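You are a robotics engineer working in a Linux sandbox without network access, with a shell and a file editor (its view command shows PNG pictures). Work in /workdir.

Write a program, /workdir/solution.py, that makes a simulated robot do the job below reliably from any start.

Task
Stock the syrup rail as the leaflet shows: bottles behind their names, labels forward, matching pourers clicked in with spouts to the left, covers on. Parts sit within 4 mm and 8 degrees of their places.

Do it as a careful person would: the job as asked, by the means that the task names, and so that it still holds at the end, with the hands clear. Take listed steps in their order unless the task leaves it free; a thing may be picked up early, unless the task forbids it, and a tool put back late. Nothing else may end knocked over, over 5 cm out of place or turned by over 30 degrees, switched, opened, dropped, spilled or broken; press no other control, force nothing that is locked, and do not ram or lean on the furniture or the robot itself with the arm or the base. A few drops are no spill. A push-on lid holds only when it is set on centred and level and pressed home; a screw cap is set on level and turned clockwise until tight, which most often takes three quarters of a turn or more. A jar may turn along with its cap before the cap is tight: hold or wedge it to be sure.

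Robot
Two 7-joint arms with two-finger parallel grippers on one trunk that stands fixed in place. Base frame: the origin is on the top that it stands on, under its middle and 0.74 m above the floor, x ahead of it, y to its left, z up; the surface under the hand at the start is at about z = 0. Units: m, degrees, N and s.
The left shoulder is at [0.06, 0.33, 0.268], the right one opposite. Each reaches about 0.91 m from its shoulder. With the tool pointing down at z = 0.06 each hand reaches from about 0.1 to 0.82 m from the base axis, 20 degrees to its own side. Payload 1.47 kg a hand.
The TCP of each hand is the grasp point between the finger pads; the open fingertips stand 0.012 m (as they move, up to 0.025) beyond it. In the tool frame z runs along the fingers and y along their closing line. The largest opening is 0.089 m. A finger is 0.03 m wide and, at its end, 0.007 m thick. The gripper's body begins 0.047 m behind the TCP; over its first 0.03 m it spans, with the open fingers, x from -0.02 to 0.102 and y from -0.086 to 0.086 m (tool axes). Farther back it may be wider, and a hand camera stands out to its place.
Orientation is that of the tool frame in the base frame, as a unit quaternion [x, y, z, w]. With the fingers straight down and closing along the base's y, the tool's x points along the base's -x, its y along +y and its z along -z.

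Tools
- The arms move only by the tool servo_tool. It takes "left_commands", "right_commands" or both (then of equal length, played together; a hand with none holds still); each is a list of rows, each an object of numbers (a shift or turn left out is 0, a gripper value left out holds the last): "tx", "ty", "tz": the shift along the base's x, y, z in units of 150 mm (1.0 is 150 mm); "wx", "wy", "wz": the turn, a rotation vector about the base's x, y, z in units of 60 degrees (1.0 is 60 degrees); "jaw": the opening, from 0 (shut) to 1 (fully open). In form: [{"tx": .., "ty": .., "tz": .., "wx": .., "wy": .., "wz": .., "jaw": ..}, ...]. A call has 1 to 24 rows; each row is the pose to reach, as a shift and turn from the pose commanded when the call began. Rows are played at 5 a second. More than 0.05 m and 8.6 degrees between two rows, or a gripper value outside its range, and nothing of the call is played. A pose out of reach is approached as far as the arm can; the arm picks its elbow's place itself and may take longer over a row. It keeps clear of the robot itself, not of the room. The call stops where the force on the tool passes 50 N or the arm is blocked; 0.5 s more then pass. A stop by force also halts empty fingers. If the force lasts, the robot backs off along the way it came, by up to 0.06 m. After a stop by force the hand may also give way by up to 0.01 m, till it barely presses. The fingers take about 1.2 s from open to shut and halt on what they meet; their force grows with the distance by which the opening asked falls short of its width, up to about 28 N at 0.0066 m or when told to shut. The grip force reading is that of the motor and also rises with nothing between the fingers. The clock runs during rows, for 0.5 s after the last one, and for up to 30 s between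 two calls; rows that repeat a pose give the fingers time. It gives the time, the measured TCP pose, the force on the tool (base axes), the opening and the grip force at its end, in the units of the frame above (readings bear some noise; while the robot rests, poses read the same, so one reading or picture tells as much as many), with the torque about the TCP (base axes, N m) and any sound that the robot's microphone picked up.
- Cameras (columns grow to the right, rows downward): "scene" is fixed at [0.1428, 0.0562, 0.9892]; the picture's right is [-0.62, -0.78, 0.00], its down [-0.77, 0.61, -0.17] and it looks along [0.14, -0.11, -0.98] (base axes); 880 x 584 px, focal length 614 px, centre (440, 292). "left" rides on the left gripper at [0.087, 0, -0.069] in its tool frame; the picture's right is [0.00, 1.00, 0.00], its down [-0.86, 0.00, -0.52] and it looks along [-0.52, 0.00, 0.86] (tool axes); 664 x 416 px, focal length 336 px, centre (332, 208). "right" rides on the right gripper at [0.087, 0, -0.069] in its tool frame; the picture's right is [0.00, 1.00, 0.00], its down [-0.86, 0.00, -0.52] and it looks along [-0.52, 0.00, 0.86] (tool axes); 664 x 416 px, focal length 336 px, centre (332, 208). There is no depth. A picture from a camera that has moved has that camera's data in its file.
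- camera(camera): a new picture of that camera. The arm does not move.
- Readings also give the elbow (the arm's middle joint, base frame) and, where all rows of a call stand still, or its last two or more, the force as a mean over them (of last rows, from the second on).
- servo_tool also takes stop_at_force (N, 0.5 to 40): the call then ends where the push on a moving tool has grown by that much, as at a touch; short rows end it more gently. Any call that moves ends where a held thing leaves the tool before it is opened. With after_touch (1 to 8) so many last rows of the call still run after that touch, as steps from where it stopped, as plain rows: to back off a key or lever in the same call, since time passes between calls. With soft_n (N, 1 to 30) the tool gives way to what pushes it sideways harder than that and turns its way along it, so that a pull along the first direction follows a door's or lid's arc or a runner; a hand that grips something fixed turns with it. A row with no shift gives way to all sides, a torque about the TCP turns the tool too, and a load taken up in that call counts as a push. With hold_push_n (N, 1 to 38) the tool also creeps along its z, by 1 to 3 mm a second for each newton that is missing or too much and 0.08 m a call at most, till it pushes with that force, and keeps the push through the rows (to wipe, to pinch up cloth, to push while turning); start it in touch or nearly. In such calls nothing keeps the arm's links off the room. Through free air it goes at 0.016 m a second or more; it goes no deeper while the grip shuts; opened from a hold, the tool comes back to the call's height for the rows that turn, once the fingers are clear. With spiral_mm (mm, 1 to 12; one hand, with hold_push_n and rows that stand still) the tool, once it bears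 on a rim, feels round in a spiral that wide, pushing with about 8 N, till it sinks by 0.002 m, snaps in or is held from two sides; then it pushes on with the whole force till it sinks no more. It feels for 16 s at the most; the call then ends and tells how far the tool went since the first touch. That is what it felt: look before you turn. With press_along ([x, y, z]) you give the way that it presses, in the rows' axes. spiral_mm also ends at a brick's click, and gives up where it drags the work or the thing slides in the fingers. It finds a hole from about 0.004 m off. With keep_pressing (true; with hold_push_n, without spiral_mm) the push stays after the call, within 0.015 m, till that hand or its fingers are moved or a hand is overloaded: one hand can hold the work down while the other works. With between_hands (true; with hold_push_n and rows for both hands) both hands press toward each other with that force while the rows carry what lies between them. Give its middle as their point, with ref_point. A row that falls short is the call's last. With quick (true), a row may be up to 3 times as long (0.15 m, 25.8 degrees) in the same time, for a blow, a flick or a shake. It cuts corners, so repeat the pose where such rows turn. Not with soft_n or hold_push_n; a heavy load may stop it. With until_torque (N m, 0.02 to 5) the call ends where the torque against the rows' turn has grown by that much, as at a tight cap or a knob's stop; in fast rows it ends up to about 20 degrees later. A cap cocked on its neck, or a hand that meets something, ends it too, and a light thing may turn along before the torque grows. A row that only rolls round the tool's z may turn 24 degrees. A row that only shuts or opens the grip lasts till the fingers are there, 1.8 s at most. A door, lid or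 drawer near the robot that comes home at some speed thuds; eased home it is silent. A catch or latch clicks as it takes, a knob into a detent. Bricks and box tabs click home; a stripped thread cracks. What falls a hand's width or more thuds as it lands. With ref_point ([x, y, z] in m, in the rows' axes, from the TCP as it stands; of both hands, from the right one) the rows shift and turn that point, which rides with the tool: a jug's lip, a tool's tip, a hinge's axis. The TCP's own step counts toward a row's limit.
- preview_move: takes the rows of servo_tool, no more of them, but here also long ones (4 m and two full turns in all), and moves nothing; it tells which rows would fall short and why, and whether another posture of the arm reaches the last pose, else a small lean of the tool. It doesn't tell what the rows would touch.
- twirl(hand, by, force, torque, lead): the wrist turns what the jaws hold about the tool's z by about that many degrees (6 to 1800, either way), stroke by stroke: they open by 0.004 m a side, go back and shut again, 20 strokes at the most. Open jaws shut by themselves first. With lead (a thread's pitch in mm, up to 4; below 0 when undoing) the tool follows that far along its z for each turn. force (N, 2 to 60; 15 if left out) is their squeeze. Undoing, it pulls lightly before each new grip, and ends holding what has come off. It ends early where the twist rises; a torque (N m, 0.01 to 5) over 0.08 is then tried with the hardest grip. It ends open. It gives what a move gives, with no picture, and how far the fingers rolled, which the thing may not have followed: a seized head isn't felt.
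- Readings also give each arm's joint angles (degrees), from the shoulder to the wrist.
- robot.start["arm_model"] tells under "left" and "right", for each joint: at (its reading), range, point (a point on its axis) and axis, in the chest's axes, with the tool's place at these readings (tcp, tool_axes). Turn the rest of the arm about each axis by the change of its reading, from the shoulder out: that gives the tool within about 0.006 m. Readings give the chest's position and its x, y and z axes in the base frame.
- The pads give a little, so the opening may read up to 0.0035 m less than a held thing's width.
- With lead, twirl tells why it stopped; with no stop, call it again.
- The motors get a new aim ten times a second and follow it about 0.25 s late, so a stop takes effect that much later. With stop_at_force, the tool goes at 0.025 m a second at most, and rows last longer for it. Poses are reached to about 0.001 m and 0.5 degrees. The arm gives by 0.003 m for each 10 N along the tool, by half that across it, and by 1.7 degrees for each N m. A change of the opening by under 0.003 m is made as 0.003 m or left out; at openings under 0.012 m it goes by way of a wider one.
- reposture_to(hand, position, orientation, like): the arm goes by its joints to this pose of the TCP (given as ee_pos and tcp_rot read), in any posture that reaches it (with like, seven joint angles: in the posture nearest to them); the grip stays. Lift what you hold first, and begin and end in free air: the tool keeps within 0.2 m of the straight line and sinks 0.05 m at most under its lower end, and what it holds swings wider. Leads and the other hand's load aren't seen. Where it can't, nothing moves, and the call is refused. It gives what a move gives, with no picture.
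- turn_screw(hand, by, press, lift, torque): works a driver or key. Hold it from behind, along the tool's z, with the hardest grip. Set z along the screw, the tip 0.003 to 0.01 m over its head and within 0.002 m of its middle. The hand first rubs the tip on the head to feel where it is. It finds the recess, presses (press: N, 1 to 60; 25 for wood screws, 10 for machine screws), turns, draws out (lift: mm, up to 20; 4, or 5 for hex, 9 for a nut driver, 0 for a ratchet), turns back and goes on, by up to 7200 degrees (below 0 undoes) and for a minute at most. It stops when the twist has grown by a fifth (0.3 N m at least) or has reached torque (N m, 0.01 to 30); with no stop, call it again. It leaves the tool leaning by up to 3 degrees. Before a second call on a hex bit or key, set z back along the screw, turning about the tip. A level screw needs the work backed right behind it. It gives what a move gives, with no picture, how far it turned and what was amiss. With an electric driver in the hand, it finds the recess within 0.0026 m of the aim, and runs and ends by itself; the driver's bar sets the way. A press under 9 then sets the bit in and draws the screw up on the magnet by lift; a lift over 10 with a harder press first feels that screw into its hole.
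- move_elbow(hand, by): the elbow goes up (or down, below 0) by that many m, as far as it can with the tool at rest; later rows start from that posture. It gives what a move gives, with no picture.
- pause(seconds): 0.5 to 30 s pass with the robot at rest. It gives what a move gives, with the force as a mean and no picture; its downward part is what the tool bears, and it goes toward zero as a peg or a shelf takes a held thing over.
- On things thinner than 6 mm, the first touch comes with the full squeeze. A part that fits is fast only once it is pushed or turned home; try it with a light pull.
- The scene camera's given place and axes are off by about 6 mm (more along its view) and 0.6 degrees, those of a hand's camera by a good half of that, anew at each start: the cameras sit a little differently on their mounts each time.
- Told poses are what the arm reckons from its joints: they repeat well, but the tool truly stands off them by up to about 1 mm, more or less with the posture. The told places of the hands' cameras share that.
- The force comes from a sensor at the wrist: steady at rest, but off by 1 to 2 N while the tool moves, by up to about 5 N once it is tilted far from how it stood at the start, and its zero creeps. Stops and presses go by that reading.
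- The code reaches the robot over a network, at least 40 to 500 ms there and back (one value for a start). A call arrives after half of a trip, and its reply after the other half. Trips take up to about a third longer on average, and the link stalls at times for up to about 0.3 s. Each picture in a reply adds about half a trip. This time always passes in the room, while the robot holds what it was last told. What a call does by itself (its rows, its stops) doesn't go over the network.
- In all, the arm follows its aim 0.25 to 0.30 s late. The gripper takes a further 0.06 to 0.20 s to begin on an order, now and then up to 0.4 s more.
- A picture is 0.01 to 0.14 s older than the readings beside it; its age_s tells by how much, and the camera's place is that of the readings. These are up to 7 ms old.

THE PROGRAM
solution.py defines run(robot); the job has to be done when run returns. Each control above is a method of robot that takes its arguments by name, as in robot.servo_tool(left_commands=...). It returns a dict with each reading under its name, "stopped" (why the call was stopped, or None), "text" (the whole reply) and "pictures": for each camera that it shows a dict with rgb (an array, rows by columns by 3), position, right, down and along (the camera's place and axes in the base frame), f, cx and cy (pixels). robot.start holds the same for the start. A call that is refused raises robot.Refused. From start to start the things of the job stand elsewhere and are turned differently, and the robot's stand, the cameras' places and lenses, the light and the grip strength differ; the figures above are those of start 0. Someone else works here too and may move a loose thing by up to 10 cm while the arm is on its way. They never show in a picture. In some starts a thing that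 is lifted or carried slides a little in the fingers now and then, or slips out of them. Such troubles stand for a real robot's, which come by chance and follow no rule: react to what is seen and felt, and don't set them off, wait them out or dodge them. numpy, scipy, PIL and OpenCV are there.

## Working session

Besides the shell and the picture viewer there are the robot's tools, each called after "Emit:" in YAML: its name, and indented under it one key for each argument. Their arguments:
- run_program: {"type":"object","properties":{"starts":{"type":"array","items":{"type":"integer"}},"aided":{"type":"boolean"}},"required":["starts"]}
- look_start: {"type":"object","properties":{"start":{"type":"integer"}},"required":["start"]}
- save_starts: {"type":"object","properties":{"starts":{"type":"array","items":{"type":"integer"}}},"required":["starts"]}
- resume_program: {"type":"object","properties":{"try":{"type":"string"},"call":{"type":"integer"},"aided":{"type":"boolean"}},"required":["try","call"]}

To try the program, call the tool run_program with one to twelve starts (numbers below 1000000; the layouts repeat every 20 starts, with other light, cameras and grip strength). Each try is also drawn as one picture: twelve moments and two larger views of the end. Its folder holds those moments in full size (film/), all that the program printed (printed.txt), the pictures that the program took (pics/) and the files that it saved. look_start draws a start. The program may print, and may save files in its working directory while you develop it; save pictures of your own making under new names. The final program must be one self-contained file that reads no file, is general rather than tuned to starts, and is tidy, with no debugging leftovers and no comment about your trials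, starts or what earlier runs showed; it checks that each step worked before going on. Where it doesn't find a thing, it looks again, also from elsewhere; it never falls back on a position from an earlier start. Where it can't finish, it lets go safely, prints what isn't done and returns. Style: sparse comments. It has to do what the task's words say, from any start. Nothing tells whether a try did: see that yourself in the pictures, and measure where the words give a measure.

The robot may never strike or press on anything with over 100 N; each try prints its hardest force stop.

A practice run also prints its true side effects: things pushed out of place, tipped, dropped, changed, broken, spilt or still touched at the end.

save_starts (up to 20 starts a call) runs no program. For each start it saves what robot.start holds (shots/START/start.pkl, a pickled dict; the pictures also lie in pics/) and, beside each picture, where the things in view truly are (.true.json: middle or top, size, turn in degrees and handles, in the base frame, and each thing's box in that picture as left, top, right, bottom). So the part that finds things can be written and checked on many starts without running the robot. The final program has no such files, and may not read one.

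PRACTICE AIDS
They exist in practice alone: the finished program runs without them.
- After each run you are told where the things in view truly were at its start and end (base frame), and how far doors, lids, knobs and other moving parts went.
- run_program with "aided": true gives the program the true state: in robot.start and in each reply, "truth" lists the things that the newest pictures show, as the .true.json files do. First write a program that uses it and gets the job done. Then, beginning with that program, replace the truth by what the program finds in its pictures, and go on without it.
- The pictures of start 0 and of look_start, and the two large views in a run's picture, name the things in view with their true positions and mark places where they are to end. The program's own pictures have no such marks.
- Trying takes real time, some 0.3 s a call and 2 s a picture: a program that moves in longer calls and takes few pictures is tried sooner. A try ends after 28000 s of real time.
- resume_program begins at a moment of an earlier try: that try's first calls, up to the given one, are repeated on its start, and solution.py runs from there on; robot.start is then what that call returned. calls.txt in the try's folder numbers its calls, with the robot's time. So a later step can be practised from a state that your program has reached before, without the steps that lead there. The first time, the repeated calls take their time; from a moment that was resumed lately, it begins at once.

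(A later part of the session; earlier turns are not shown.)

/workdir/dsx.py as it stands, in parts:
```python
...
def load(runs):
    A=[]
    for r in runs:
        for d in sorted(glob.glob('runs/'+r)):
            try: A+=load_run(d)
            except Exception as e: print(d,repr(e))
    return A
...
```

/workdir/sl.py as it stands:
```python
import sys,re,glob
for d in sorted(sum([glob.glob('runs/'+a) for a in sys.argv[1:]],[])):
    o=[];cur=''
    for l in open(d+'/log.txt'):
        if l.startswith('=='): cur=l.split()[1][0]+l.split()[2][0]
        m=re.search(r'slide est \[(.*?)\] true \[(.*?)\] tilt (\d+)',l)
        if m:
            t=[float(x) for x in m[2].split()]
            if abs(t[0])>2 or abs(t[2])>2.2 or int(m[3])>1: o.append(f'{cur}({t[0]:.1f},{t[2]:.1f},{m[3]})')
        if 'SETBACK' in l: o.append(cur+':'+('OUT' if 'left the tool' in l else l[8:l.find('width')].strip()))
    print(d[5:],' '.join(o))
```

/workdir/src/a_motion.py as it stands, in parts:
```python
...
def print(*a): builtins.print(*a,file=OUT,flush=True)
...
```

Emit:
run_program:
  starts: [114,9,106,115,116,117,118,119,123,124,128,131]
  aided: true

```text
start 114: the program ran to its end; ended at 315 s after 181 calls; force stops 0; side effects: none; picture: runs/018_start114/film.png
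truly, at the start (base frame, m): small honey bottle middle [0.203, -0.147, 0.08], turned -50.0 degrees; dust cover middle [0.26, -0.365, 0.039], turned -90.0 degrees; small grenadine bottle middle [0.211, -0.23, 0.08], turned -115.0 degrees; dust cover middle [0.272, -0.301, 0.039], turned -90.0 degrees; small mint bottle middle [0.211, 0.02, 0.08], turned -75.0 degrees; dust cover middle [0.33, -0.365, 0.039], turned -90.0 degrees; small violet bottle middle [0.201, -0.063, 0.08], turned -140.0 degrees; dust cover middle [0.342, -0.301, 0.039], turned -90.0 degrees; yellow pourer middle [0.324, 0.13, 0.051], turned -20.0 degrees; red pourer middle [0.266, 0.13, 0.051], turned 110.0 degrees; green pourer middle [0.382, 0.13, 0.051], turned -150.0 degrees; purple pourer middle [0.208, 0.13, 0.051], turned 40.0 degrees; syrup leaflet middle [0.575, -0.105, 0.133], turned -90.0 degrees; syrup rail middle [0.35, -0.105, 0.037], turned -90.0 degrees; pourer block middle [0.295, 0.13, 0.023], turned -90.0 degrees; black prep board middle [0.305, -0.105, 0.006], turned -90.0 degrees
truly, at the end (base frame, m): small honey bottle middle [0.35, 0.0, 0.088], turned -89.0 degrees; dust cover middle [0.26, -0.365, 0.039], turned -90.0 degrees; small grenadine bottle middle [0.35, -0.07, 0.088], turned -91.0 degrees; dust cover middle [0.272, -0.301, 0.039], turned -90.0 degrees; small mint bottle middle [0.349, -0.14, 0.088], turned -91.0 degrees; dust cover middle [0.33, -0.365, 0.039], turned -90.0 degrees; small violet bottle middle [0.349, -0.21, 0.088], turned -90.0 degrees; dust cover middle [0.342, -0.301, 0.039], turned -90.0 degrees; green pourer middle [0.382, 0.13, 0.051], turned -150.0 degrees; syrup rail middle [0.35, -0.105, 0.037], turned -90.0 degrees; black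 prep board middle [0.305, -0.105, 0.006], turned -90.0 degrees; syrup leaflet middle [0.575, -0.105, 0.133], turned -90.0 degrees; pourer block middle [0.295, 0.13, 0.023], turned -90.0 degrees

start 9: the program ran to its end; ended at 216 s after 156 calls; force stops 0; side effects: none; picture: runs/018_start9/film.png
truly, at the start (base frame, m): small honey bottle middle [0.203, -0.147, 0.08], turned -50.0 degrees; dust cover middle [0.26, -0.365, 0.039], turned -90.0 degrees; small grenadine bottle middle [0.222, -0.233, 0.08], turned -177.0 degrees; dust cover middle [0.272, -0.301, 0.039], turned -90.0 degrees; small mint bottle middle [0.211, 0.02, 0.08], turned -75.0 degrees; dust cover middle [0.33, -0.365, 0.039], turned -90.0 degrees; small violet bottle middle [0.201, -0.063, 0.08], turned -140.0 degrees; dust cover middle [0.342, -0.301, 0.039], turned -90.0 degrees; yellow pourer middle [0.324, 0.13, 0.051], turned -20.0 degrees; red pourer middle [0.266, 0.13, 0.051], turned 110.0 degrees; green pourer middle [0.382, 0.13, 0.051], turned -150.0 degrees; purple pourer middle [0.208, 0.13, 0.051], turned 40.0 degrees; pourer block middle [0.295, 0.13, 0.023], turned -90.0 degrees; syrup rail middle [0.35, -0.105, 0.037], turned -90.0 degrees; syrup leaflet middle [0.575, -0.105, 0.133], turned -90.0 degrees; black prep board middle [0.305, -0.105, 0.006], turned -90.0 degrees
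truly, at the end (base frame, m): small honey bottle middle [0.35, 0.0, 0.088], turned -88.0 degrees; dust cover middle [0.26, -0.365, 0.039], turned -90.0 degrees; small grenadine bottle middle [0.351, -0.071, 0.088], turned -92.0 degrees; dust cover middle [0.272, -0.301, 0.039], turned -90.0 degrees; small mint bottle middle [0.351, -0.14, 0.088], turned -92.0 degrees; dust cover middle [0.33, -0.365, 0.039], turned -90.0 degrees; small violet bottle middle [0.35, -0.211, 0.088], turned -91.0 degrees; dust cover middle [0.342, -0.301, 0.039], turned -90.0 degrees; purple pourer middle [0.208, 0.13, 0.051], turned 40.0 degrees; syrup rail middle [0.35, -0.105, 0.037], turned -90.0 degrees; black prep board middle [0.305, -0.105, 0.006], turned -90.0 degrees; syrup leaflet middle [0.575, -0.105, 0.133], turned -90.0 degrees; pourer block middle [0.295, 0.13, 0.023], turned -90.0 degrees

start 106: the program ran to its end; ended at 242 s after 177 calls; force stops 0; side effects: none; picture: runs/018_start106/film.png
truly, at the start (base frame, m): small honey bottle middle [0.203, -0.147, 0.08], turned -50.0 degrees; dust cover middle [0.26, -0.365, 0.039], turned -90.0 degrees; small grenadine bottle middle [0.194, -0.232, 0.08], turned -124.0 degrees; dust cover middle [0.272, -0.301, 0.039], turned -90.0 degrees; small mint bottle middle [0.211, 0.02, 0.08], turned -75.0 degrees; dust cover middle [0.33, -0.365, 0.039], turned -90.0 degrees; small violet bottle middle [0.201, -0.063, 0.08], turned -140.0 degrees; dust cover middle [0.342, -0.301, 0.039], turned -90.0 degrees; yellow pourer middle [0.324, 0.13, 0.051], turned -20.0 degrees; red pourer middle [0.266, 0.13, 0.051], turned 110.0 degrees; green pourer middle [0.382, 0.13, 0.051], turned -150.0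 degrees; purple pourer middle [0.208, 0.13, 0.051], turned 40.0 degrees; syrup leaflet middle [0.575, -0.105, 0.133], turned -90.0 degrees; syrup rail middle [0.35, -0.105, 0.037], turned -90.0 degrees; pourer block middle [0.295, 0.13, 0.023], turned -90.0 degrees; black prep board middle [0.305, -0.105, 0.006], turned -90.0 degrees
truly, at the end (base frame, m): small honey bottle middle [0.35, -0.001, 0.088], turned -90.0 degrees; dust cover middle [0.26, -0.365, 0.039], turned -90.0 degrees; small grenadine bottle middle [0.349, -0.071, 0.088], turned -91.0 degrees; dust cover middle [0.272, -0.301, 0.039], turned -90.0 degrees; small mint bottle middle [0.349, -0.141, 0.088], turned -90.0 degrees; dust cover middle [0.33, -0.365, 0.039], turned -90.0 degrees; small violet bottle middle [0.349, -0.211, 0.088], turned -92.0 degrees; dust cover middle [0.342, -0.301, 0.039], turned -90.0 degrees; yellow pourer middle [0.324, 0.13, 0.051], turned -20.0 degrees; red pourer middle [0.266, 0.13, 0.051], turned 110.0 degrees; green pourer middle [0.382, 0.13, 0.051], turned -150.0 degrees; purple pourer middle [0.208, 0.13, 0.051], turned 40.0 degrees; syrup rail middle [0.35, -0.105, 0.037], turned -90.0 degrees; black prep board middle [0.305, -0.105, 0.006], turned -90.0 degrees; syrup leaflet middle [0.575, -0.105, 0.133], turned -90.0 degrees; pourer block middle [0.295, 0.13, 0.023], turned -90.0 degrees

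start 115: the program ran to its end; ended at 253 s after 181 calls; force stops 0; side effects: none; picture: runs/018_start115/film.png
truly, at the start (base frame, m): small honey bottle middle [0.203, -0.147, 0.08], turned -50.0 degrees; dust cover middle [0.26, -0.365, 0.039], turned -90.0 degrees; small grenadine bottle middle [0.211, -0.23, 0.08], turned -115.0 degrees; dust cover middle [0.272, -0.301, 0.039], turned -90.0 degrees; small mint bottle middle [0.211, 0.02, 0.08], turned -75.0 degrees; dust cover middle [0.33, -0.365, 0.039], turned -90.0 degrees; small violet bottle middle [0.201, -0.063, 0.08], turned -140.0 degrees; dust cover middle [0.342, -0.301, 0.039], turned -90.0 degrees; yellow pourer middle [0.324, 0.13, 0.051], turned -20.0 degrees; red pourer middle [0.266, 0.13, 0.051], turned 110.0 degrees; green pourer middle [0.382, 0.13, 0.051], turned -150.0 degrees; purple pourer middle [0.208, 0.13, 0.051], turned 40.0 degrees; syrup leaflet middle [0.575, -0.105, 0.133], turned -90.0 degrees; syrup rail middle [0.35, -0.105, 0.037], turned -90.0 degrees; black prep board middle [0.305, -0.105, 0.006], turned -90.0 degrees; pourer block middle [0.295, 0.13, 0.023], turned -90.0 degrees
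truly, at the end (base frame, m): small honey bottle middle [0.35, -0.001, 0.088], turned -89.0 degrees; dust cover middle [0.26, -0.365, 0.039], turned -90.0 degrees; small grenadine bottle middle [0.351, -0.07, 0.088], turned -90.0 degrees; dust cover middle [0.272, -0.301, 0.039], turned -90.0 degrees; small mint bottle middle [0.349, -0.141, 0.088], turned -91.0 degrees; dust cover middle [0.33, -0.365, 0.039], turned -90.0 degrees; small violet bottle middle [0.35, -0.21, 0.088], turned -90.0 degrees; dust cover middle [0.342, -0.301, 0.039], turned -90.0 degrees; syrup rail middle [0.35, -0.105, 0.037], turned -90.0 degrees; black prep board middle [0.305, -0.105, 0.006], turned -90.0 degrees; syrup leaflet middle [0.575, -0.105, 0.133], turned -90.0 degrees

start 116: the program crashed; ended at 0 s after 0 calls; force stops 0; side effects: none; picture: runs/018_start116/film.png
truly, at the start (base frame, m): small honey bottle middle [0.203, -0.147, 0.08], turned -50.0 degrees; dust cover middle [0.26, -0.365, 0.039], turned -90.0 degrees; small grenadine bottle middle [0.211, -0.23, 0.08], turned -115.0 degrees; dust cover middle [0.272, -0.301, 0.039], turned -90.0 degrees; small mint bottle middle [0.211, 0.02, 0.08], turned -75.0 degrees; dust cover middle [0.33, -0.365, 0.039], turned -90.0 degrees; small violet bottle middle [0.201, -0.063, 0.08], turned -140.0 degrees; dust cover middle [0.342, -0.301, 0.039], turned -90.0 degrees; yellow pourer middle [0.324, 0.13, 0.051], turned -20.0 degrees; red pourer middle [0.266, 0.13, 0.051], turned 110.0 degrees; green pourer middle [0.382, 0.13, 0.051], turned -150.0 degrees; purple pourer middle [0.208, 0.13, 0.051], turned 40.0 degrees; syrup leaflet middle [0.575, -0.105, 0.133], turned -90.0 degrees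; syrup rail middle [0.35, -0.105, 0.037], turned -90.0 degrees; green t-shirt middle [0.858, 0.007, 0.044], its own corners (two of the hem, then the upper outer ends) [[0.952, 0.015, 0.004], [0.848, -0.012, 0.002], [0.939, 0.136, 0.012], [0.927, -0.052, 0.001]], the middle of its top edge [0.748, 0.039, 0.004], 12% lying open; black prep board middle [0.305, -0.105, 0.006], turned -90.0 degrees
truly, at the end (base frame, m): small honey bottle middle [0.203, -0.147, 0.08], turned -50.0 degrees; dust cover middle [0.26, -0.365, 0.039], turned -90.0 degrees; small grenadine bottle middle [0.211, -0.23, 0.08], turned -115.0 degrees; dust cover middle [0.272, -0.301, 0.039], turned -90.0 degrees; small mint bottle middle [0.211, 0.02, 0.08], turned -75.0 degrees; dust cover middle [0.33, -0.365, 0.039], turned -90.0 degrees; small violet bottle middle [0.201, -0.063, 0.08], turned -140.0 degrees; dust cover middle [0.342, -0.301, 0.039], turned -90.0 degrees; yellow pourer middle [0.324, 0.13, 0.051], turned -20.0 degrees; red pourer middle [0.266, 0.13, 0.051], turned 110.0 degrees; green pourer middle [0.382, 0.13, 0.051], turned -150.0 degrees; purple pourer middle [0.208, 0.13, 0.051], turned 40.0 degrees; syrup leaflet middle [0.575, -0.105, 0.133], turned -90.0 degrees; syrup rail middle [0.35, -0.105, 0.037], turned -90.0 degrees; green t-shirt middle [0.858, 0.007, 0.044], its own corners (two of the hem, then the upper outer ends) [[0.952, 0.015, 0.004], [0.848, -0.012, 0.002], [0.939, 0.136, 0.012], [0.927, -0.052, 0.001]], the middle of its top edge [0.748, 0.039, 0.004], 12% lying open; black prep board middle [0.305, -0.105, 0.006], turned -90.0 degrees
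Traceback (most recent call last):
  File "solution.py", line 1126, in run
    _run(DEV.wrap(robot))
    ~~~~^^^^^^^^^^^^^^^^^
  File "solution.py", line 1137, in _run
    job.prepare()
    ~~~~~~~~~~~^^
  File "solution.py", line 694, in prepare
    self.arm.move(raised(self.arm.pose, 0.37))
    ~~~~~~~~~~~~~^^^^^^^^^^^^^^^^^^^^^^^^^^^^^
  File "solution.py", line 553, in move
    change = pose - self.pose
             ~~~~~^~~~~~~~~~~
TypeError: unsupported operand type(s) for -: 'NoneType' and 'float'

start 117: the program ran to its end; ended at 228 s after 159 calls; force stops 0; side effects: none; picture: runs/018_start117/film.png
truly, at the start (base frame, m): small honey bottle middle [0.203, -0.147, 0.08], turned -50.0 degrees; dust cover middle [0.26, -0.365, 0.039], turned -90.0 degrees; small grenadine bottle middle [0.211, -0.23, 0.08], turned -115.0 degrees; dust cover middle [0.272, -0.301, 0.039], turned -90.0 degrees; small mint bottle middle [0.211, 0.02, 0.08], turned -75.0 degrees; dust cover middle [0.33, -0.365, 0.039], turned -90.0 degrees; small violet bottle middle [0.201, -0.063, 0.08], turned -140.0 degrees; dust cover middle [0.342, -0.301, 0.039], turned -90.0 degrees; yellow pourer middle [0.324, 0.13, 0.051], turned -20.0 degrees; red pourer middle [0.266, 0.13, 0.051], turned 110.0 degrees; green pourer middle [0.382, 0.13, 0.051], turned -150.0 degrees; purple pourer middle [0.208, 0.13, 0.051], turned 40.0 degrees; syrup leaflet middle [0.575, -0.105, 0.133], turned -90.0 degrees; syrup rail middle [0.35, -0.105, 0.037], turned -90.0 degrees; black prep board middle [0.305, -0.105, 0.006], turned -90.0 degrees; pourer block middle [0.295, 0.13, 0.023], turned -90.0 degrees
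truly, at the end (base frame, m): small honey bottle middle [0.351, -0.001, 0.088], turned -91.0 degrees; dust cover middle [0.26, -0.365, 0.039], turned -90.0 degrees; small grenadine bottle middle [0.351, -0.071, 0.088], turned -89.0 degrees; dust cover middle [0.272, -0.301, 0.039], turned -90.0 degrees; small mint bottle middle [0.35, -0.141, 0.088], turned -91.0 degrees; dust cover middle [0.33, -0.365, 0.039], turned -90.0 degrees; small violet bottle middle [0.351, -0.211, 0.088], turned -90.0 degrees; dust cover middle [0.342, -0.301, 0.039], turned -90.0 degrees; green pourer middle [0.382, 0.13, 0.051], turned -150.0 degrees; syrup rail middle [0.35, -0.105, 0.037], turned -90.0 degrees; black prep board middle [0.305, -0.105, 0.006], turned -90.0 degrees; syrup leaflet middle [0.575, -0.105, 0.133], turned -90.0 degrees; pourer block middle [0.295, 0.13, 0.023], turned -90.0 degrees

start 118: the program ran to its end; ended at 293 s after 186 calls; force stops 0; side effects: none; picture: runs/018_start118/film.png
truly, at the start (base frame, m): small honey bottle middle [0.203, -0.147, 0.08], turned -50.0 degrees; dust cover middle [0.26, -0.365, 0.039], turned -90.0 degrees; small grenadine bottle middle [0.211, -0.23, 0.08], turned -115.0 degrees; dust cover middle [0.272, -0.301, 0.039], turned -90.0 degrees; small mint bottle middle [0.211, 0.02, 0.08], turned -75.0 degrees; dust cover middle [0.33, -0.365, 0.039], turned -90.0 degrees; small violet bottle middle [0.201, -0.063, 0.08], turned -140.0 degrees; dust cover middle [0.342, -0.301, 0.039], turned -90.0 degrees; yellow pourer middle [0.324, 0.13, 0.051], turned -20.0 degrees; red pourer middle [0.266, 0.13, 0.051], turned 110.0 degrees; green pourer middle [0.382, 0.13, 0.051], turned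 -150.0 degrees; purple pourer middle [0.208, 0.13, 0.051], turned 40.0 degrees; syrup rail middle [0.35, -0.105, 0.037], turned -90.0 degrees; syrup leaflet middle [0.575, -0.105, 0.133], turned -90.0 degrees; pourer block middle [0.295, 0.13, 0.023], turned -90.0 degrees; black prep board middle [0.305, -0.105, 0.006], turned -90.0 degrees
truly, at the end (base frame, m): small honey bottle middle [0.35, -0.001, 0.088], turned -89.0 degrees; dust cover middle [0.26, -0.365, 0.039], turned -90.0 degrees; small grenadine bottle middle [0.349, -0.07, 0.088], turned -90.0 degrees; dust cover middle [0.272, -0.301, 0.039], turned -90.0 degrees; small mint bottle middle [0.349, -0.141, 0.088], turned -90.0 degrees; dust cover middle [0.33, -0.365, 0.039], turned -90.0 degrees; small violet bottle middle [0.349, -0.211, 0.088], turned -91.0 degrees; dust cover middle [0.342, -0.301, 0.039], turned -90.0 degrees; green pourer middle [0.382, 0.13, 0.051], turned -150.0 degrees; syrup rail middle [0.35, -0.105, 0.037], turned -90.0 degrees; black prep board middle [0.305, -0.105, 0.006], turned -90.0 degrees; syrup leaflet middle [0.575, -0.105, 0.133], turned -90.0 degrees; pourer block middle [0.295, 0.13, 0.023], turned -90.0 degrees

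start 119: the program ran to its end; ended at 234 s after 156 calls; force stops 0; side effects: none; picture: runs/018_start119/film.png
truly, at the start (base frame, m): small honey bottle middle [0.203, -0.147, 0.08], turned -50.0 degrees; dust cover middle [0.26, -0.365, 0.039], turned -90.0 degrees; small grenadine bottle middle [0.211, -0.23, 0.08], turned -115.0 degrees; dust cover middle [0.272, -0.301, 0.039], turned -90.0 degrees; small mint bottle middle [0.211, 0.02, 0.08], turned -75.0 degrees; dust cover middle [0.33, -0.365, 0.039], turned -90.0 degrees; small violet bottle middle [0.201, -0.063, 0.08], turned -140.0 degrees; dust cover middle [0.342, -0.301, 0.039], turned -90.0 degrees; yellow pourer middle [0.324, 0.13, 0.051], turned -20.0 degrees; red pourer middle [0.266, 0.13, 0.051], turned 110.0 degrees; green pourer middle [0.382, 0.13, 0.051], turned -150.0 degrees; purple pourer middle [0.208, 0.13, 0.051], turned 40.0 degrees; syrup rail middle [0.35, -0.105, 0.037], turned -90.0 degrees; pourer block middle [0.295, 0.13, 0.023], turned -90.0 degrees; syrup leaflet middle [0.575, -0.105, 0.133], turned -90.0 degrees; black prep board middle [0.305, -0.105, 0.006], turned -90.0 degrees
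truly, at the end (base frame, m): small honey bottle middle [0.35, -0.001, 0.088], turned -88.0 degrees; dust cover middle [0.26, -0.365, 0.039], turned -90.0 degrees; small grenadine bottle middle [0.35, -0.07, 0.088], turned -91.0 degrees; dust cover middle [0.272, -0.301, 0.039], turned -90.0 degrees; small mint bottle middle [0.35, -0.141, 0.088], turned -92.0 degrees; dust cover middle [0.33, -0.365, 0.039], turned -90.0 degrees; small violet bottle middle [0.35, -0.211, 0.088], turned -89.0 degrees; dust cover middle [0.342, -0.301, 0.039], turned -90.0 degrees; yellow pourer middle [0.324, 0.13, 0.051], turned -20.0 degrees; red pourer middle [0.266, 0.13, 0.051], turned 110.0 degrees; purple pourer middle [0.208, 0.13, 0.051], turned 40.0 degrees; syrup rail middle [0.35, -0.105, 0.037], turned -90.0 degrees; black prep board middle [0.305, -0.105, 0.006], turned -90.0 degrees; syrup leaflet middle [0.575, -0.105, 0.133], turned -90.0 degrees; pourer block middle [0.295, 0.13, 0.023], turned -90.0 degrees

start 123: the program ran to its end; ended at 271 s after 178 calls; force stops 0; side effects: none; picture: runs/018_start123/film.png
truly, at the start (base frame, m): small honey bottle middle [0.203, -0.147, 0.08], turned -50.0 degrees; dust cover middle [0.26, -0.365, 0.039], turned -90.0 degrees; small grenadine bottle middle [0.194, -0.232, 0.08], turned -139.0 degrees; dust cover middle [0.272, -0.301, 0.039], turned -90.0 degrees; small mint bottle middle [0.2, 0.04, 0.08], turned 14.0 degrees; dust cover middle [0.33, -0.365, 0.039], turned -90.0 degrees; small violet bottle middle [0.201, -0.063, 0.08], turned -140.0 degrees; dust cover middle [0.327, -0.293, 0.039], turned 36.0 degrees; yellow pourer middle [0.324, 0.13, 0.051], turned -20.0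 degrees; red pourer middle [0.266, 0.13, 0.051], turned 110.0 degrees; green pourer middle [0.382, 0.13, 0.051], turned -150.0 degrees; purple pourer middle [0.208, 0.13, 0.051], turned 40.0 degrees; syrup leaflet middle [0.575, -0.105, 0.133], turned -90.0 degrees; syrup rail middle [0.35, -0.105, 0.037], turned -90.0 degrees; pourer block middle [0.295, 0.13, 0.023], turned -90.0 degrees; black prep board middle [0.305, -0.105, 0.006], turned -90.0 degrees
truly, at the end (base frame, m): small honey bottle middle [0.35, -0.001, 0.088], turned -91.0 degrees; dust cover middle [0.26, -0.365, 0.039], turned -90.0 degrees; small grenadine bottle middle [0.349, -0.07, 0.088], turned -90.0 degrees; dust cover middle [0.272, -0.301, 0.039], turned -90.0 degrees; small mint bottle middle [0.35, -0.139, 0.088], turned -90.0 degrees; dust cover middle [0.33, -0.365, 0.039], turned -90.0 degrees; small violet bottle middle [0.35, -0.21, 0.088], turned -91.0 degrees; dust cover middle [0.327, -0.293, 0.039], turned 36.0 degrees; red pourer middle [0.266, 0.13, 0.051], turned 110.0 degrees; purple pourer middle [0.208, 0.13, 0.051], turned 40.0 degrees; syrup rail middle [0.35, -0.105, 0.037], turned -90.0 degrees; black prep board middle [0.305, -0.105, 0.006], turned -90.0 degrees; syrup leaflet middle [0.575, -0.105, 0.133], turned -90.0 degrees; pourer block middle [0.295, 0.13, 0.023], turned -90.0 degrees

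start 124: the program ran to its end; ended at 216 s after 164 calls; force stops 0; side effects: none; picture: runs/018_start124/film.png
truly, at the start (base frame, m): small honey bottle middle [0.253, -0.147, 0.08], turned -50.0 degrees; dust cover middle [0.31, -0.365, 0.039], turned -90.0 degrees; small grenadine bottle middle [0.261, -0.23, 0.08], turned -115.0 degrees; dust cover middle [0.322, -0.301, 0.039], turned -90.0 degrees; small mint bottle middle [0.261, 0.02, 0.08], turned -75.0 degrees; dust cover middle [0.38, -0.365, 0.039], turned -90.0 degrees; small violet bottle middle [0.251, -0.063, 0.08], turned -140.0 degrees; dust cover middle [0.392, -0.301, 0.039], turned -90.0 degrees; yellow pourer middle [0.374, 0.13, 0.051], turned -20.0 degrees; red pourer middle [0.316, 0.13, 0.051], turned 110.0 degrees; green pourer middle [0.432, 0.13, 0.051], turned -150.0 degrees; purple pourer middle [0.258, 0.13, 0.051], turned 40.0 degrees; syrup leaflet middle [0.625, -0.105, 0.133], turned -90.0 degrees; syrup rail middle [0.4, -0.105, 0.037], turned -90.0 degrees; pourer block middle [0.345, 0.13, 0.023], turned -90.0 degrees; black prep board middle [0.355, -0.105, 0.006], turned -90.0 degrees
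truly, at the end (base frame, m): small honey bottle middle [0.4, -0.001, 0.088], turned -90.0 degrees; dust cover middle [0.31, -0.365, 0.039], turned -90.0 degrees; small grenadine bottle middle [0.401, -0.07, 0.088], turned -91.0 degrees; dust cover middle [0.322, -0.301, 0.039], turned -90.0 degrees; small mint bottle middle [0.4, -0.14, 0.088], turned -91.0 degrees; dust cover middle [0.38, -0.365, 0.039], turned -90.0 degrees; small violet bottle middle [0.4, -0.21, 0.088], turned -88.0 degrees; dust cover middle [0.392, -0.301, 0.039], turned -90.0 degrees; yellow pourer middle [0.374, 0.13, 0.051], turned -20.0 degrees; red pourer middle [0.316, 0.13, 0.051], turned 110.0 degrees; green pourer middle [0.432, 0.13, 0.051], turned -150.0 degrees; purple pourer middle [0.258, 0.13, 0.051], turned 40.0 degrees; syrup rail middle [0.4, -0.105, 0.037], turned -90.0 degrees; black prep board middle [0.355, -0.105, 0.006], turned -90.0 degrees; syrup leaflet middle [0.625, -0.105, 0.133], turned -90.0 degrees; pourer block middle [0.345, 0.13, 0.023], turned -90.0 degrees

start 128: the program ran to its end; ended at 220 s after 169 calls; force stops 0; side effects: none; picture: runs/018_start128/film.png
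truly, at the start (base frame, m): small honey bottle middle [0.203, -0.147, 0.08], turned -50.0 degrees; dust cover middle [0.26, -0.365, 0.039], turned -90.0 degrees; small grenadine bottle middle [0.192, -0.235, 0.08], turned 142.0 degrees; dust cover middle [0.272, -0.301, 0.039], turned -90.0 degrees; small mint bottle middle [0.211, 0.02, 0.08], turned -75.0 degrees; dust cover middle [0.33, -0.365, 0.039], turned -90.0 degrees; small violet bottle middle [0.201, -0.063, 0.08], turned -140.0 degrees; dust cover middle [0.356, -0.305, 0.039], turned 163.0 degrees; yellow pourer middle [0.324, 0.13, 0.051], turned -20.0 degrees; red pourer middle [0.266, 0.13, 0.051], turned 110.0 degrees; green pourer middle [0.382, 0.13, 0.051], turned -150.0 degrees; purple pourer middle [0.208, 0.13, 0.051], turned 40.0 degrees; syrup leaflet middle [0.575, -0.105, 0.133], turned -90.0 degrees; syrup rail middle [0.35, -0.105, 0.037], turned -90.0 degrees; pourer block middle [0.295, 0.13, 0.023], turned -90.0 degrees; black prep board middle [0.305, -0.105, 0.006], turned -90.0 degrees
truly, at the end (base frame, m): small honey bottle middle [0.349, -0.001, 0.088], turned -91.0 degrees; dust cover middle [0.26, -0.365, 0.039], turned -90.0 degrees; small grenadine bottle middle [0.35, -0.071, 0.088], turned -89.0 degrees; dust cover middle [0.272, -0.301, 0.039], turned -90.0 degrees; small mint bottle middle [0.35, -0.14, 0.088], turned -91.0 degrees; dust cover middle [0.33, -0.365, 0.039], turned -90.0 degrees; small violet bottle middle [0.349, -0.211, 0.088], turned -91.0 degrees; dust cover middle [0.356, -0.305, 0.039], turned 163.0 degrees; purple pourer middle [0.208, 0.13, 0.051], turned 40.0 degrees; syrup rail middle [0.35, -0.105, 0.037], turned -90.0 degrees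; black prep board middle [0.305, -0.105, 0.006], turned -90.0 degrees; syrup leaflet middle [0.575, -0.105, 0.133], turned -90.0 degrees; pourer block middle [0.295, 0.13, 0.023], turned -90.0 degrees

start 131: the program ran to its end; ended at 230 s after 180 calls; force stops 0; side effects: none; picture: runs/018_start131/film.png
truly, at the start (base frame, m): small honey bottle middle [0.203, -0.147, 0.08], turned -50.0 degrees; dust cover middle [0.271, -0.375, 0.039], turned -179.0 degrees; small grenadine bottle middle [0.211, -0.23, 0.08], turned -115.0 degrees; dust cover middle [0.255, -0.315, 0.039], turned -25.0 degrees; small mint bottle middle [0.211, 0.02, 0.08], turned -75.0 degrees; dust cover middle [0.33, -0.365, 0.039], turned -90.0 degrees; small violet bottle middle [0.201, -0.063, 0.08], turned -140.0 degrees; dust cover middle [0.342, -0.301, 0.039], turned -90.0 degrees; yellow pourer middle [0.324, 0.13, 0.051], turned -20.0 degrees; red pourer middle [0.266, 0.13, 0.051], turned 110.0 degrees; green pourer middle [0.382, 0.13, 0.051], turned -150.0 degrees; purple pourer middle [0.208, 0.13, 0.051], turned 40.0 degrees; syrup leaflet middle [0.575, -0.105, 0.133], turned -90.0 degrees; syrup rail middle [0.35, -0.105, 0.037], turned -90.0 degrees; black prep board middle [0.305, -0.105, 0.006], turned -90.0 degrees; pourer block middle [0.295, 0.13, 0.023], turned -90.0 degrees
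truly, at the end (base frame, m): small honey bottle middle [0.35, -0.001, 0.088], turned -90.0 degrees; dust cover middle [0.271, -0.375, 0.039], turned -179.0 degrees; small grenadine bottle middle [0.349, -0.071, 0.088], turned -89.0 degrees; dust cover middle [0.255, -0.315, 0.039], turned -25.0 degrees; small mint bottle middle [0.35, -0.14, 0.088], turned -92.0 degrees; dust cover middle [0.33, -0.365, 0.039], turned -90.0 degrees; small violet bottle middle [0.35, -0.21, 0.088], turned -91.0 degrees; dust cover middle [0.342, -0.301, 0.039], turned -90.0 degrees; yellow pourer middle [0.324, 0.13, 0.051], turned -20.0 degrees; red pourer middle [0.266, 0.13, 0.051], turned 110.0 degrees; green pourer middle [0.382, 0.13, 0.051], turned -150.0 degrees; syrup rail middle [0.35, -0.105, 0.037], turned -90.0 degrees; black prep board middle [0.305, -0.105, 0.006], turned -90.0 degrees; syrup leaflet middle [0.575, -0.105, 0.133], turned -90.0 degrees; pourer block middle [0.295, 0.13, 0.023], turned -90.0 degrees
```

```bash
cd /workdir; python3 sl.py '018*'; for d in runs/018*; do grep -H -B1 -E "      !|SHOT|j7" $d/log.txt | cut -c6-190 | grep -v SETB; done; cat > t.py <<'E'
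import pickle,numpy as np
np.set_printoptions(suppress=True,precision=3,linewidth=200)
for s in range(20):
    d=pickle.load(open(f'shots/{s}/start.pkl','rb'))
    print(s,np.array(d['left_ee_pos']),np.array(d['right_ee_pos']),np.round(d['left_joint angles']))
E
python3 t.py
```

```text
018_start106 bg(0.5,-2.6,0) bv(-0.7,-2.3,0)
018_start114 bv:OUT
018_start115 bv:OUT
018_start116 
018_start117 bh(-2.0,0.6,0)
018_start118 bg:OUT
018_start119 
018_start123 
018_start124 bg(0.4,-2.5,0) bv(-2.0,-3.1,0)
018_start128 
018_start131 bg:OUT
018_start9 
018_start114/log.txt-    route [ 0.274 -0.21 ] 0.047
018_start114/log.txt:      ! 140 servo_tool ['stopped in row 8 (left hand): the held thing left the tool; the commanded pose is now the measured one']
018_start114/log.txt:    SHOT 141 [([0.238, -0.134, 0.08], -135.0, 0)]
018_start114/log.txt:    SHOT 144 [([0.238, -0.134, 0.08], -135.0, 0)]
018_start115/log.txt-    route [ 0.274 -0.21 ] 0.047
018_start115/log.txt:      ! 140 servo_tool ['stopped in row 9 (left hand): the held thing left the tool; the commanded pose is now the measured one']
018_start115/log.txt:    SHOT 141 [([0.242, -0.146, 0.08], -134.0, 0)]
018_start115/log.txt:    SHOT 144 [([0.242, -0.146, 0.08], -134.0, 0)]
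018_start118/log.txt-    route [ 0.274 -0.07 ] 0.047
018_start118/log.txt:      ! 73 servo_tool ['stopped in row 1 (left hand): the held thing left the tool; the commanded pose is now the measured one']
018_start118/log.txt:    SHOT 74 [([0.211, -0.229, 0.08], -113.0, 0)]
018_start118/log.txt:    SHOT 77 [([0.211, -0.229, 0.08], -113.0, 0)]
018_start124/log.txt:      ! 1 servo_tool ['head pan, tilt: [-13.7, 61.5]']
018_start124/log.txt:      ! 2 servo_tool ['head pan, tilt: [-13.7, 61.5]']
018_start124/log.txt:      ! 3 servo_tool ['head pan, tilt: [-13.7, 61.5]']
018_start124/log.txt:      ! 4 servo_tool ['head pan, tilt: [-13.7, 61.5]']
018_start124/log.txt:      ! 5 move_elbow ['head pan, tilt: [-13.7, 61.5]']
018_start124/log.txt:      ! 6 reposture_to ['head pan, tilt: [-13.7, 61.5]']
018_start124/log.txt:      ! 8 servo_tool ['head pan, tilt: [-13.7, 61.5]']
018_start124/log.txt-rail [ 0.395 -0.103  0.062] -0.2809749567435547 0.9630856592090252
018_start124/log.txt:      ! 11 servo_tool ['head pan, tilt: [-13.7, 61.5]']
018_start124/log.txt:      ! 14 servo_tool ['head pan, tilt: [-13.7, 61.5]']
018_start124/log.txt:      ! 17 servo_tool ['head pan, tilt: [-13.7, 61.5]']

018_start124/log.txt-== bottle honey 29.6 call 18
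018_start124/log.txt:      ! 20 servo_tool ['head pan, tilt: [-13.7, 61.5]']
018_start124/log.txt-  survey ['honey 0.75 e1', 'grenadine 0.81 e1', 'violet 0.57 e0']
018_start124/log.txt:      ! 23 servo_tool ['head pan, tilt: [-13.7, 61.5]']
018_start124/log.txt-    observe  #6 c24 h-113 l0 fit 0.72 [ 252.545 -145.468   14.105] err [0.2 0.4 2.1] tilt 0
018_start124/log.txt:      ! 26 servo_tool ['head pan, tilt: [-13.7, 61.5]']

018_start124/log.txt-    choose [  0.253  -0.145   0.18  -35.639   0.      0.   ] wish -36 room 33 []
018_start124/log.txt:      ! 29 servo_tool ['head pan, tilt: [-13.7, 61.5]']
018_start124/log.txt:      ! 30 servo_tool ['head pan, tilt: [-13.7, 61.5]']
018_start124/log.txt-    around   #8 c31 h-36 l0 fit 0.77 [ 251.875 -145.931   13.982] err [-0.5 -0.   2. ] tilt 0
018_start124/log.txt:      ! 32 servo_tool ['head pan, tilt: [-13.7, 61.5]']
018_start124/log.txt-    choose [  0.399   0.001   0.214 -76.449   0.      0.   ] wish -76 room 72 []
018_start124/log.txt:      ! 34 servo_tool ['head pan, tilt: [-13.7, 61.5]']
018_start124/log.txt-    route [ 0.321 -0.104  0.323  0.001] 0.047
018_start124/log.txt:      ! 35 servo_tool ['head pan, tilt: [-13.7, 61.5]']
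018_start124/log.txt:      ! 36 servo_tool ['head pan, tilt: [-13.7, 61.5]']
018_start124/log.txt:      ! 37 servo_tool ['head pan, tilt: [-13.7, 61.5]']
018_start124/log.txt:      ! 38 servo_tool ['head pan, tilt: [-13.7, 61.5]']
018_start124/log.txt:      ! 39 servo_tool ['head pan, tilt: [-13.7, 61.5]']
018_start124/log.txt:      ! 40 servo_tool ['head pan, tilt: [-13.7, 61.5]']

018_start124/log.txt-    target [-0.063  0.484] 0.89 shift [0.763 0.539]
018_start124/log.txt:      ! 42 servo_tool ['head pan, tilt: [-13.7, 61.5]']
018_start124/log.txt:      ! 43 servo_tool ['head pan, tilt: [-13.7, 61.5]']
018_start124/log.txt-    down True 1.5 -2.0 0.0273
018_start124/log.txt:      ! 44 servo_tool ['head pan, tilt: [-13.7, 61.5]']
018_start124/log.txt:      ! 45 servo_tool ['head pan, tilt: [-13.7, 61.5]']
018_start124/log.txt:      ! 47 servo_tool ['head pan, tilt: [-13.7, 61.5]']
018_start124/log.txt-    observe  #10 c48 h-125 l0 fit 0.52 [400.566   1.512  20.509] err [1.2 1.4 0.5] tilt 0
018_start124/log.txt:      ! 50 servo_tool ['head pan, tilt: [-13.7, 61.5]']

018_start124/log.txt-== bottle grenadine 74.3 call 51
018_start124/log.txt:      ! 53 servo_tool ['head pan, tilt: [-13.7, 61.5]']
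018_start124/log.txt-  survey ['grenadine 0.72 e0']
018_start124/log.txt:      ! 56 servo_tool ['head pan, tilt: [-13.7, 61.5]']
018_start124/log.txt-    observe  #13 c57 h-115 l0 fit 0.70 [ 261.037 -228.35    13.816] err [0.7 0.5 1.8] tilt 0
018_start124/log.txt:      ! 59 servo_tool ['head pan, tilt: [-13.7, 61.5]']

018_start124/log.txt-    choose [  0.261  -0.229   0.18  -72.014   0.      0.   ] wish -72 room 60 []
018_start124/log.txt:      ! 62 servo_tool ['head pan, tilt: [-13.7, 61.5]']
018_start124/log.txt:      ! 63 servo_tool ['head pan, tilt: [-13.7, 61.5]']
018_start124/log.txt-    around   #15 c64 h-72 l0 fit 0.69 [ 259.809 -227.726   12.938] err [-0.5  1.2  0.9] tilt 0
018_start124/log.txt:      ! 65 servo_tool ['head pan, tilt: [-13.7, 61.5]']
018_start124/log.txt-    choose [  0.399  -0.069   0.214 -47.823   0.      0.   ] wish -48 room 22 []
018_start124/log.txt:      ! 67 servo_tool ['head pan, tilt: [-13.7, 61.5]']
018_start124/log.txt-    route [ 0.323 -0.069] 0.047
018_start124/log.txt:      ! 68 servo_tool ['head pan, tilt: [-13.7, 61.5]']
018_start124/log.txt:      ! 69 servo_tool ['head pan, tilt: [-13.7, 61.5]']
018_start124/log.txt:      ! 70 servo_tool ['head pan, tilt: [-13.7, 61.5]']
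018_start124/log.txt:      ! 71 servo_tool ['head pan, tilt: [-13.7, 61.5]']
018_start124/log.txt:      ! 72 servo_tool ['head pan, tilt: [-13.7, 61.5]']

018_start124/log.txt-    target [-0.622 -0.088] 0.8 shift [ 1.268 -0.757]
018_start124/log.txt:      ! 74 servo_tool ['head pan, tilt: [-13.7, 61.5]']
018_start124/log.txt:      ! 75 servo_tool ['head pan, tilt: [-13.7, 61.5]']
018_start124/log.txt-    down True 2.4 -2.0 0.0261
018_start124/log.txt:      ! 76 servo_tool ['head pan, tilt: [-13.7, 61.5]']
018_start124/log.txt:      ! 77 servo_tool ['head pan, tilt: [-13.7, 61.5]']
018_start124/log.txt:      ! 79 servo_tool ['head pan, tilt: [-13.7, 61.5]']
018_start124/log.txt-    observe  #17 c80 h-125 l0 fit 0.52 [401.647 -67.862  20.518] err [1.3 1.  0.5] tilt 0
018_start124/log.txt:      ! 82 servo_tool ['head pan, tilt: [-13.7, 61.5]']

018_start124/log.txt-    choose [   0.4     -0.07     0.189 -109.565    0.       0.   ] wish -110 room 31 []
018_start124/log.txt:      ! 85 servo_tool ['head pan, tilt: [-13.7, 61.5]']
018_start124/log.txt:      ! 86 servo_tool ['head pan, tilt: [-13.7, 61.5]']
018_start124/log.txt-    around   #19 c87 h-110 l0 fit 0.46 [399.793 -69.722  22.513] err [-0.5 -0.8  2.5] tilt 0
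018_start124/log.txt:      ! 88 servo_tool ['head pan, tilt: [-13.7, 61.5]']
018_start124/log.txt:      ! 89 servo_tool ['head pan, tilt: [-13.7, 61.5]']
018_start124/log.txt:      ! 90 servo_tool ['head pan, tilt: [-13.7, 61.5]']
018_start124/log.txt:      ! 91 servo_tool ['head pan, tilt: [-13.7, 61.5]']
018_start124/log.txt:      ! 93 servo_tool ['head pan, tilt: [-13.7, 61.5]']
018_start124/log.txt-    observe  #20 c94 h-125 l0 fit 0.53 [400.975 -67.285  20.288] err [0.6 1.6 0.3] tilt 0
018_start124/log.txt:      ! 96 servo_tool ['head pan, tilt: [-13.7, 61.5]']

018_start124/log.txt-== bottle mint 130.5 call 97
018_start124/log.txt:      ! 99 servo_tool ['head pan, tilt: [-13.7, 61.5]']
018_start124/log.txt-  survey ['mint 0.82 e1', 'violet 0.82 e1']
018_start124/log.txt:      ! 102 servo_tool ['head pan, tilt: [-13.7, 61.5]']
018_start124/log.txt-    observe  #23 c103 h-102 l0 fit 0.67 [260.399  22.473  13.09 ] err [0.1 1.4 1.1] tilt 0
018_start124/log.txt:      ! 105 servo_tool ['head pan, tilt: [-13.7, 61.5]']

018_start124/log.txt-    choose [  0.26    0.022   0.18  -47.638   0.      0.   ] wish -48 room 34 []
018_start124/log.txt:      ! 108 servo_tool ['head pan, tilt: [-13.7, 61.5]']
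018_start124/log.txt:      ! 109 servo_tool ['head pan, tilt: [-13.7, 61.5]']
018_start124/log.txt-    around   #25 c110 h-48 l0 fit 0.67 [259.425  21.31   14.159] err [-0.9  0.2  2.2] tilt 0
018_start124/log.txt:      ! 111 servo_tool ['head pan, tilt: [-13.7, 61.5]']
018_start124/log.txt-    choose [  0.399  -0.139   0.214 -63.447   0.      0.   ] wish -63 room 27 []
018_start124/log.txt:      ! 113 servo_tool ['head pan, tilt: [-13.7, 61.5]']
018_start124/log.txt-    route [ 0.321 -0.024  0.323 -0.139] 0.047
018_start124/log.txt:      ! 114 servo_tool ['head pan, tilt: [-13.7, 61.5]']
018_start124/log.txt:      ! 115 servo_tool ['head pan, tilt: [-13.7, 61.5]']
018_start124/log.txt:      ! 116 servo_tool ['head pan, tilt: [-13.7, 61.5]']
018_start124/log.txt:      ! 117 servo_tool ['head pan, tilt: [-13.7, 61.5]']
018_start124/log.txt:      ! 118 servo_tool ['head pan, tilt: [-13.7, 61.5]']
018_start124/log.txt:      ! 119 servo_tool ['head pan, tilt: [-13.7, 61.5]']

018_start124/log.txt-    target [-0.58   0.288] 0.7 shift [ 0.73  -0.754]
018_start124/log.txt:      ! 121 servo_tool ['head pan, tilt: [-13.7, 61.5]']
018_start124/log.txt:      ! 122 servo_tool ['head pan, tilt: [-13.7, 61.5]']
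018_start124/log.txt-    down True 1.4 -1.7 0.0269
018_start124/log.txt:      ! 123 servo_tool ['head pan, tilt: [-13.7, 61.5]']
018_start124/log.txt:      ! 124 servo_tool ['head pan, tilt: [-13.7, 61.5]']
018_start124/log.txt:      ! 126 servo_tool ['head pan, tilt: [-13.7, 61.5]']
018_start124/log.txt-    observe  #27 c127 h-125 l0 fit 0.55 [ 400.596 -137.894   20.771] err [1.3 1.  0.8] tilt 0
018_start124/log.txt:      ! 129 servo_tool ['head pan, tilt: [-13.7, 61.5]']

018_start124/log.txt-== bottle violet 171.1 call 130
018_start124/log.txt:      ! 132 servo_tool ['head pan, tilt: [-13.7, 61.5]']
018_start124/log.txt-  survey ['violet 0.73 e0']
018_start124/log.txt:      ! 135 servo_tool ['head pan, tilt: [-13.7, 61.5]']
018_start124/log.txt-    observe  #30 c136 h-109 l0 fit 0.74 [250.865 -61.363  14.075] err [0.5 0.5 2.1] tilt 0
018_start124/log.txt:      ! 138 servo_tool ['head pan, tilt: [-13.7, 61.5]']

018_start124/log.txt-    choose [  0.251  -0.062   0.181 -87.272   0.      0.   ] wish -87 room 83 []
018_start124/log.txt:      ! 141 servo_tool ['head pan, tilt: [-13.7, 61.5]']
018_start124/log.txt:      ! 142 servo_tool ['head pan, tilt: [-13.7, 61.5]']
018_start124/log.txt-    around   #32 c143 h-87 l0 fit 0.59 [250.281 -61.279  13.784] err [-0.   0.6  1.8] tilt 0
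018_start124/log.txt:      ! 144 servo_tool ['head pan, tilt: [-13.7, 61.5]']
018_start124/log.txt-    choose [  0.4    -0.209   0.214 -34.581   0.      0.   ] wish -35 room 18 []
018_start124/log.txt:      ! 146 servo_tool ['head pan, tilt: [-13.7, 61.5]']
018_start124/log.txt-    route [ 0.324 -0.209] 0.047
018_start124/log.txt:      ! 147 servo_tool ['head pan, tilt: [-13.7, 61.5]']
018_start124/log.txt:      ! 148 servo_tool ['head pan, tilt: [-13.7, 61.5]']
018_start124/log.txt:      ! 149 servo_tool ['head pan, tilt: [-13.7, 61.5]']
018_start124/log.txt:      ! 150 servo_tool ['head pan, tilt: [-13.7, 61.5]']
018_start124/log.txt:      ! 151 servo_tool ['head pan, tilt: [-13.7, 61.5]']

018_start124/log.txt-    target [-0.84  -0.044] 0.55 shift [ 0.728 -0.711]
018_start124/log.txt:      ! 153 servo_tool ['head pan, tilt: [-13.7, 61.5]']
018_start124/log.txt:      ! 154 servo_tool ['head pan, tilt: [-13.7, 61.5]']
018_start124/log.txt-    down True 1.7 -1.2 0.0273
018_start124/log.txt:      ! 155 servo_tool ['head pan, tilt: [-13.7, 61.5]']
018_start124/log.txt:      ! 156 servo_tool ['head pan, tilt: [-13.7, 61.5]']
018_start124/log.txt:      ! 158 servo_tool ['head pan, tilt: [-13.7, 61.5]']
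018_start124/log.txt-    observe  #34 c159 h-125 l0 fit 0.57 [ 400.43  -208.564   21.075] err [1.1 0.3 1.1] tilt 0
018_start124/log.txt:      ! 161 servo_tool ['head pan, tilt: [-13.7, 61.5]']
018_start131/log.txt-    route [ 0.274 -0.071] 0.047
018_start131/log.txt:      ! 74 servo_tool ['stopped in row 9 (left hand): the held thing left the tool; the commanded pose is now the measured one']
018_start131/log.txt:    SHOT 75 [([0.245, -0.141, 0.08], -108.0, 0)]
018_start131/log.txt:    SHOT 78 [([0.245, -0.141, 0.08], -108.0, 0)]
0 [0.454 0.089 0.277] [ 0.399 -0.235  0.361] [  27.   -3.    4.  112.    0.   71. -149.]
1 [0.378 0.101 0.355] [ 0.377 -0.268  0.348] [  49.  -17.  -11.  113.   -3.   83. -141.]
2 [0.388 0.047 0.32 ] [ 0.393 -0.318  0.366] [  32.   -9.    8.  112.    1.   78. -140.]
3 [ 0.513 -0.018  0.293] [ 0.385 -0.363  0.349] [  20.   20.   22.   82.   -8.   80. -138.]
4 [0.385 0.071 0.283] [ 0.459 -0.447  0.265] [  40.  -12.   -1.  120.   -0.   72. -141.]
5 [ 0.462 -0.027  0.338] [ 0.417 -0.334  0.266] [  35.   12.    8.   84.   -2.   84. -137.]
6 [0.463 0.009 0.367] [ 0.412 -0.406  0.284] [  26.    8.   14.   84.   -2.   87. -140.]
7 [0.463 0.003 0.334] [ 0.427 -0.435  0.34 ] [  31.    8.    9.   90.   -1.   82. -140.]
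8 [0.463 0.007 0.263] [ 0.374 -0.381  0.308] [  22.    8.   18.  102.   -2.   71. -139.]
9 [0.319 0.036 0.372] [ 0.384 -0.372  0.3  ] [  40.  -16.    8.  110.    2.   86. -133.]
10 [0.389 0.049 0.32 ] [ 0.369 -0.37   0.333] [  32.   -9.    7.  112.    1.   77. -140.]
11 [0.461 0.036 0.242] [ 0.453 -0.438  0.298] [  26.    5.   10.  109.   -1.   66. -143.]
12 [0.501 0.017 0.314] [ 0.343 -0.354  0.336] [  15.   13.   23.   87.   -5.   80. -141.]
13 [0.493 0.033 0.354] [ 0.391 -0.325  0.311] [  14.   11.   23.   84.   -4.   86. -143.]
14 [0.388 0.052 0.296] [ 0.474 -0.427  0.265] [  32.  -10.    7.  116.    1.   74. -141.]
15 [0.389 0.042 0.284] [ 0.46  -0.447  0.272] [  32.   -8.    8.  116.    1.   72. -140.]
16 [ 0.463 -0.006  0.28 ] [ 0.416 -0.341  0.335] [  25.   10.   17.   97.   -3.   74. -138.]
17 [0.319 0.035 0.372] [ 0.38  -0.36   0.345] [  40.  -16.    8.  110.    2.   86. -133.]
18 [ 0.462 -0.017  0.276] [ 0.344 -0.393  0.366] [  30.   11.   12.   96.   -2.   73. -138.]
19 [ 0.463 -0.006  0.309] [ 0.45  -0.399  0.345] [  31.    9.   10.   93.   -2.   78. -139.]
```

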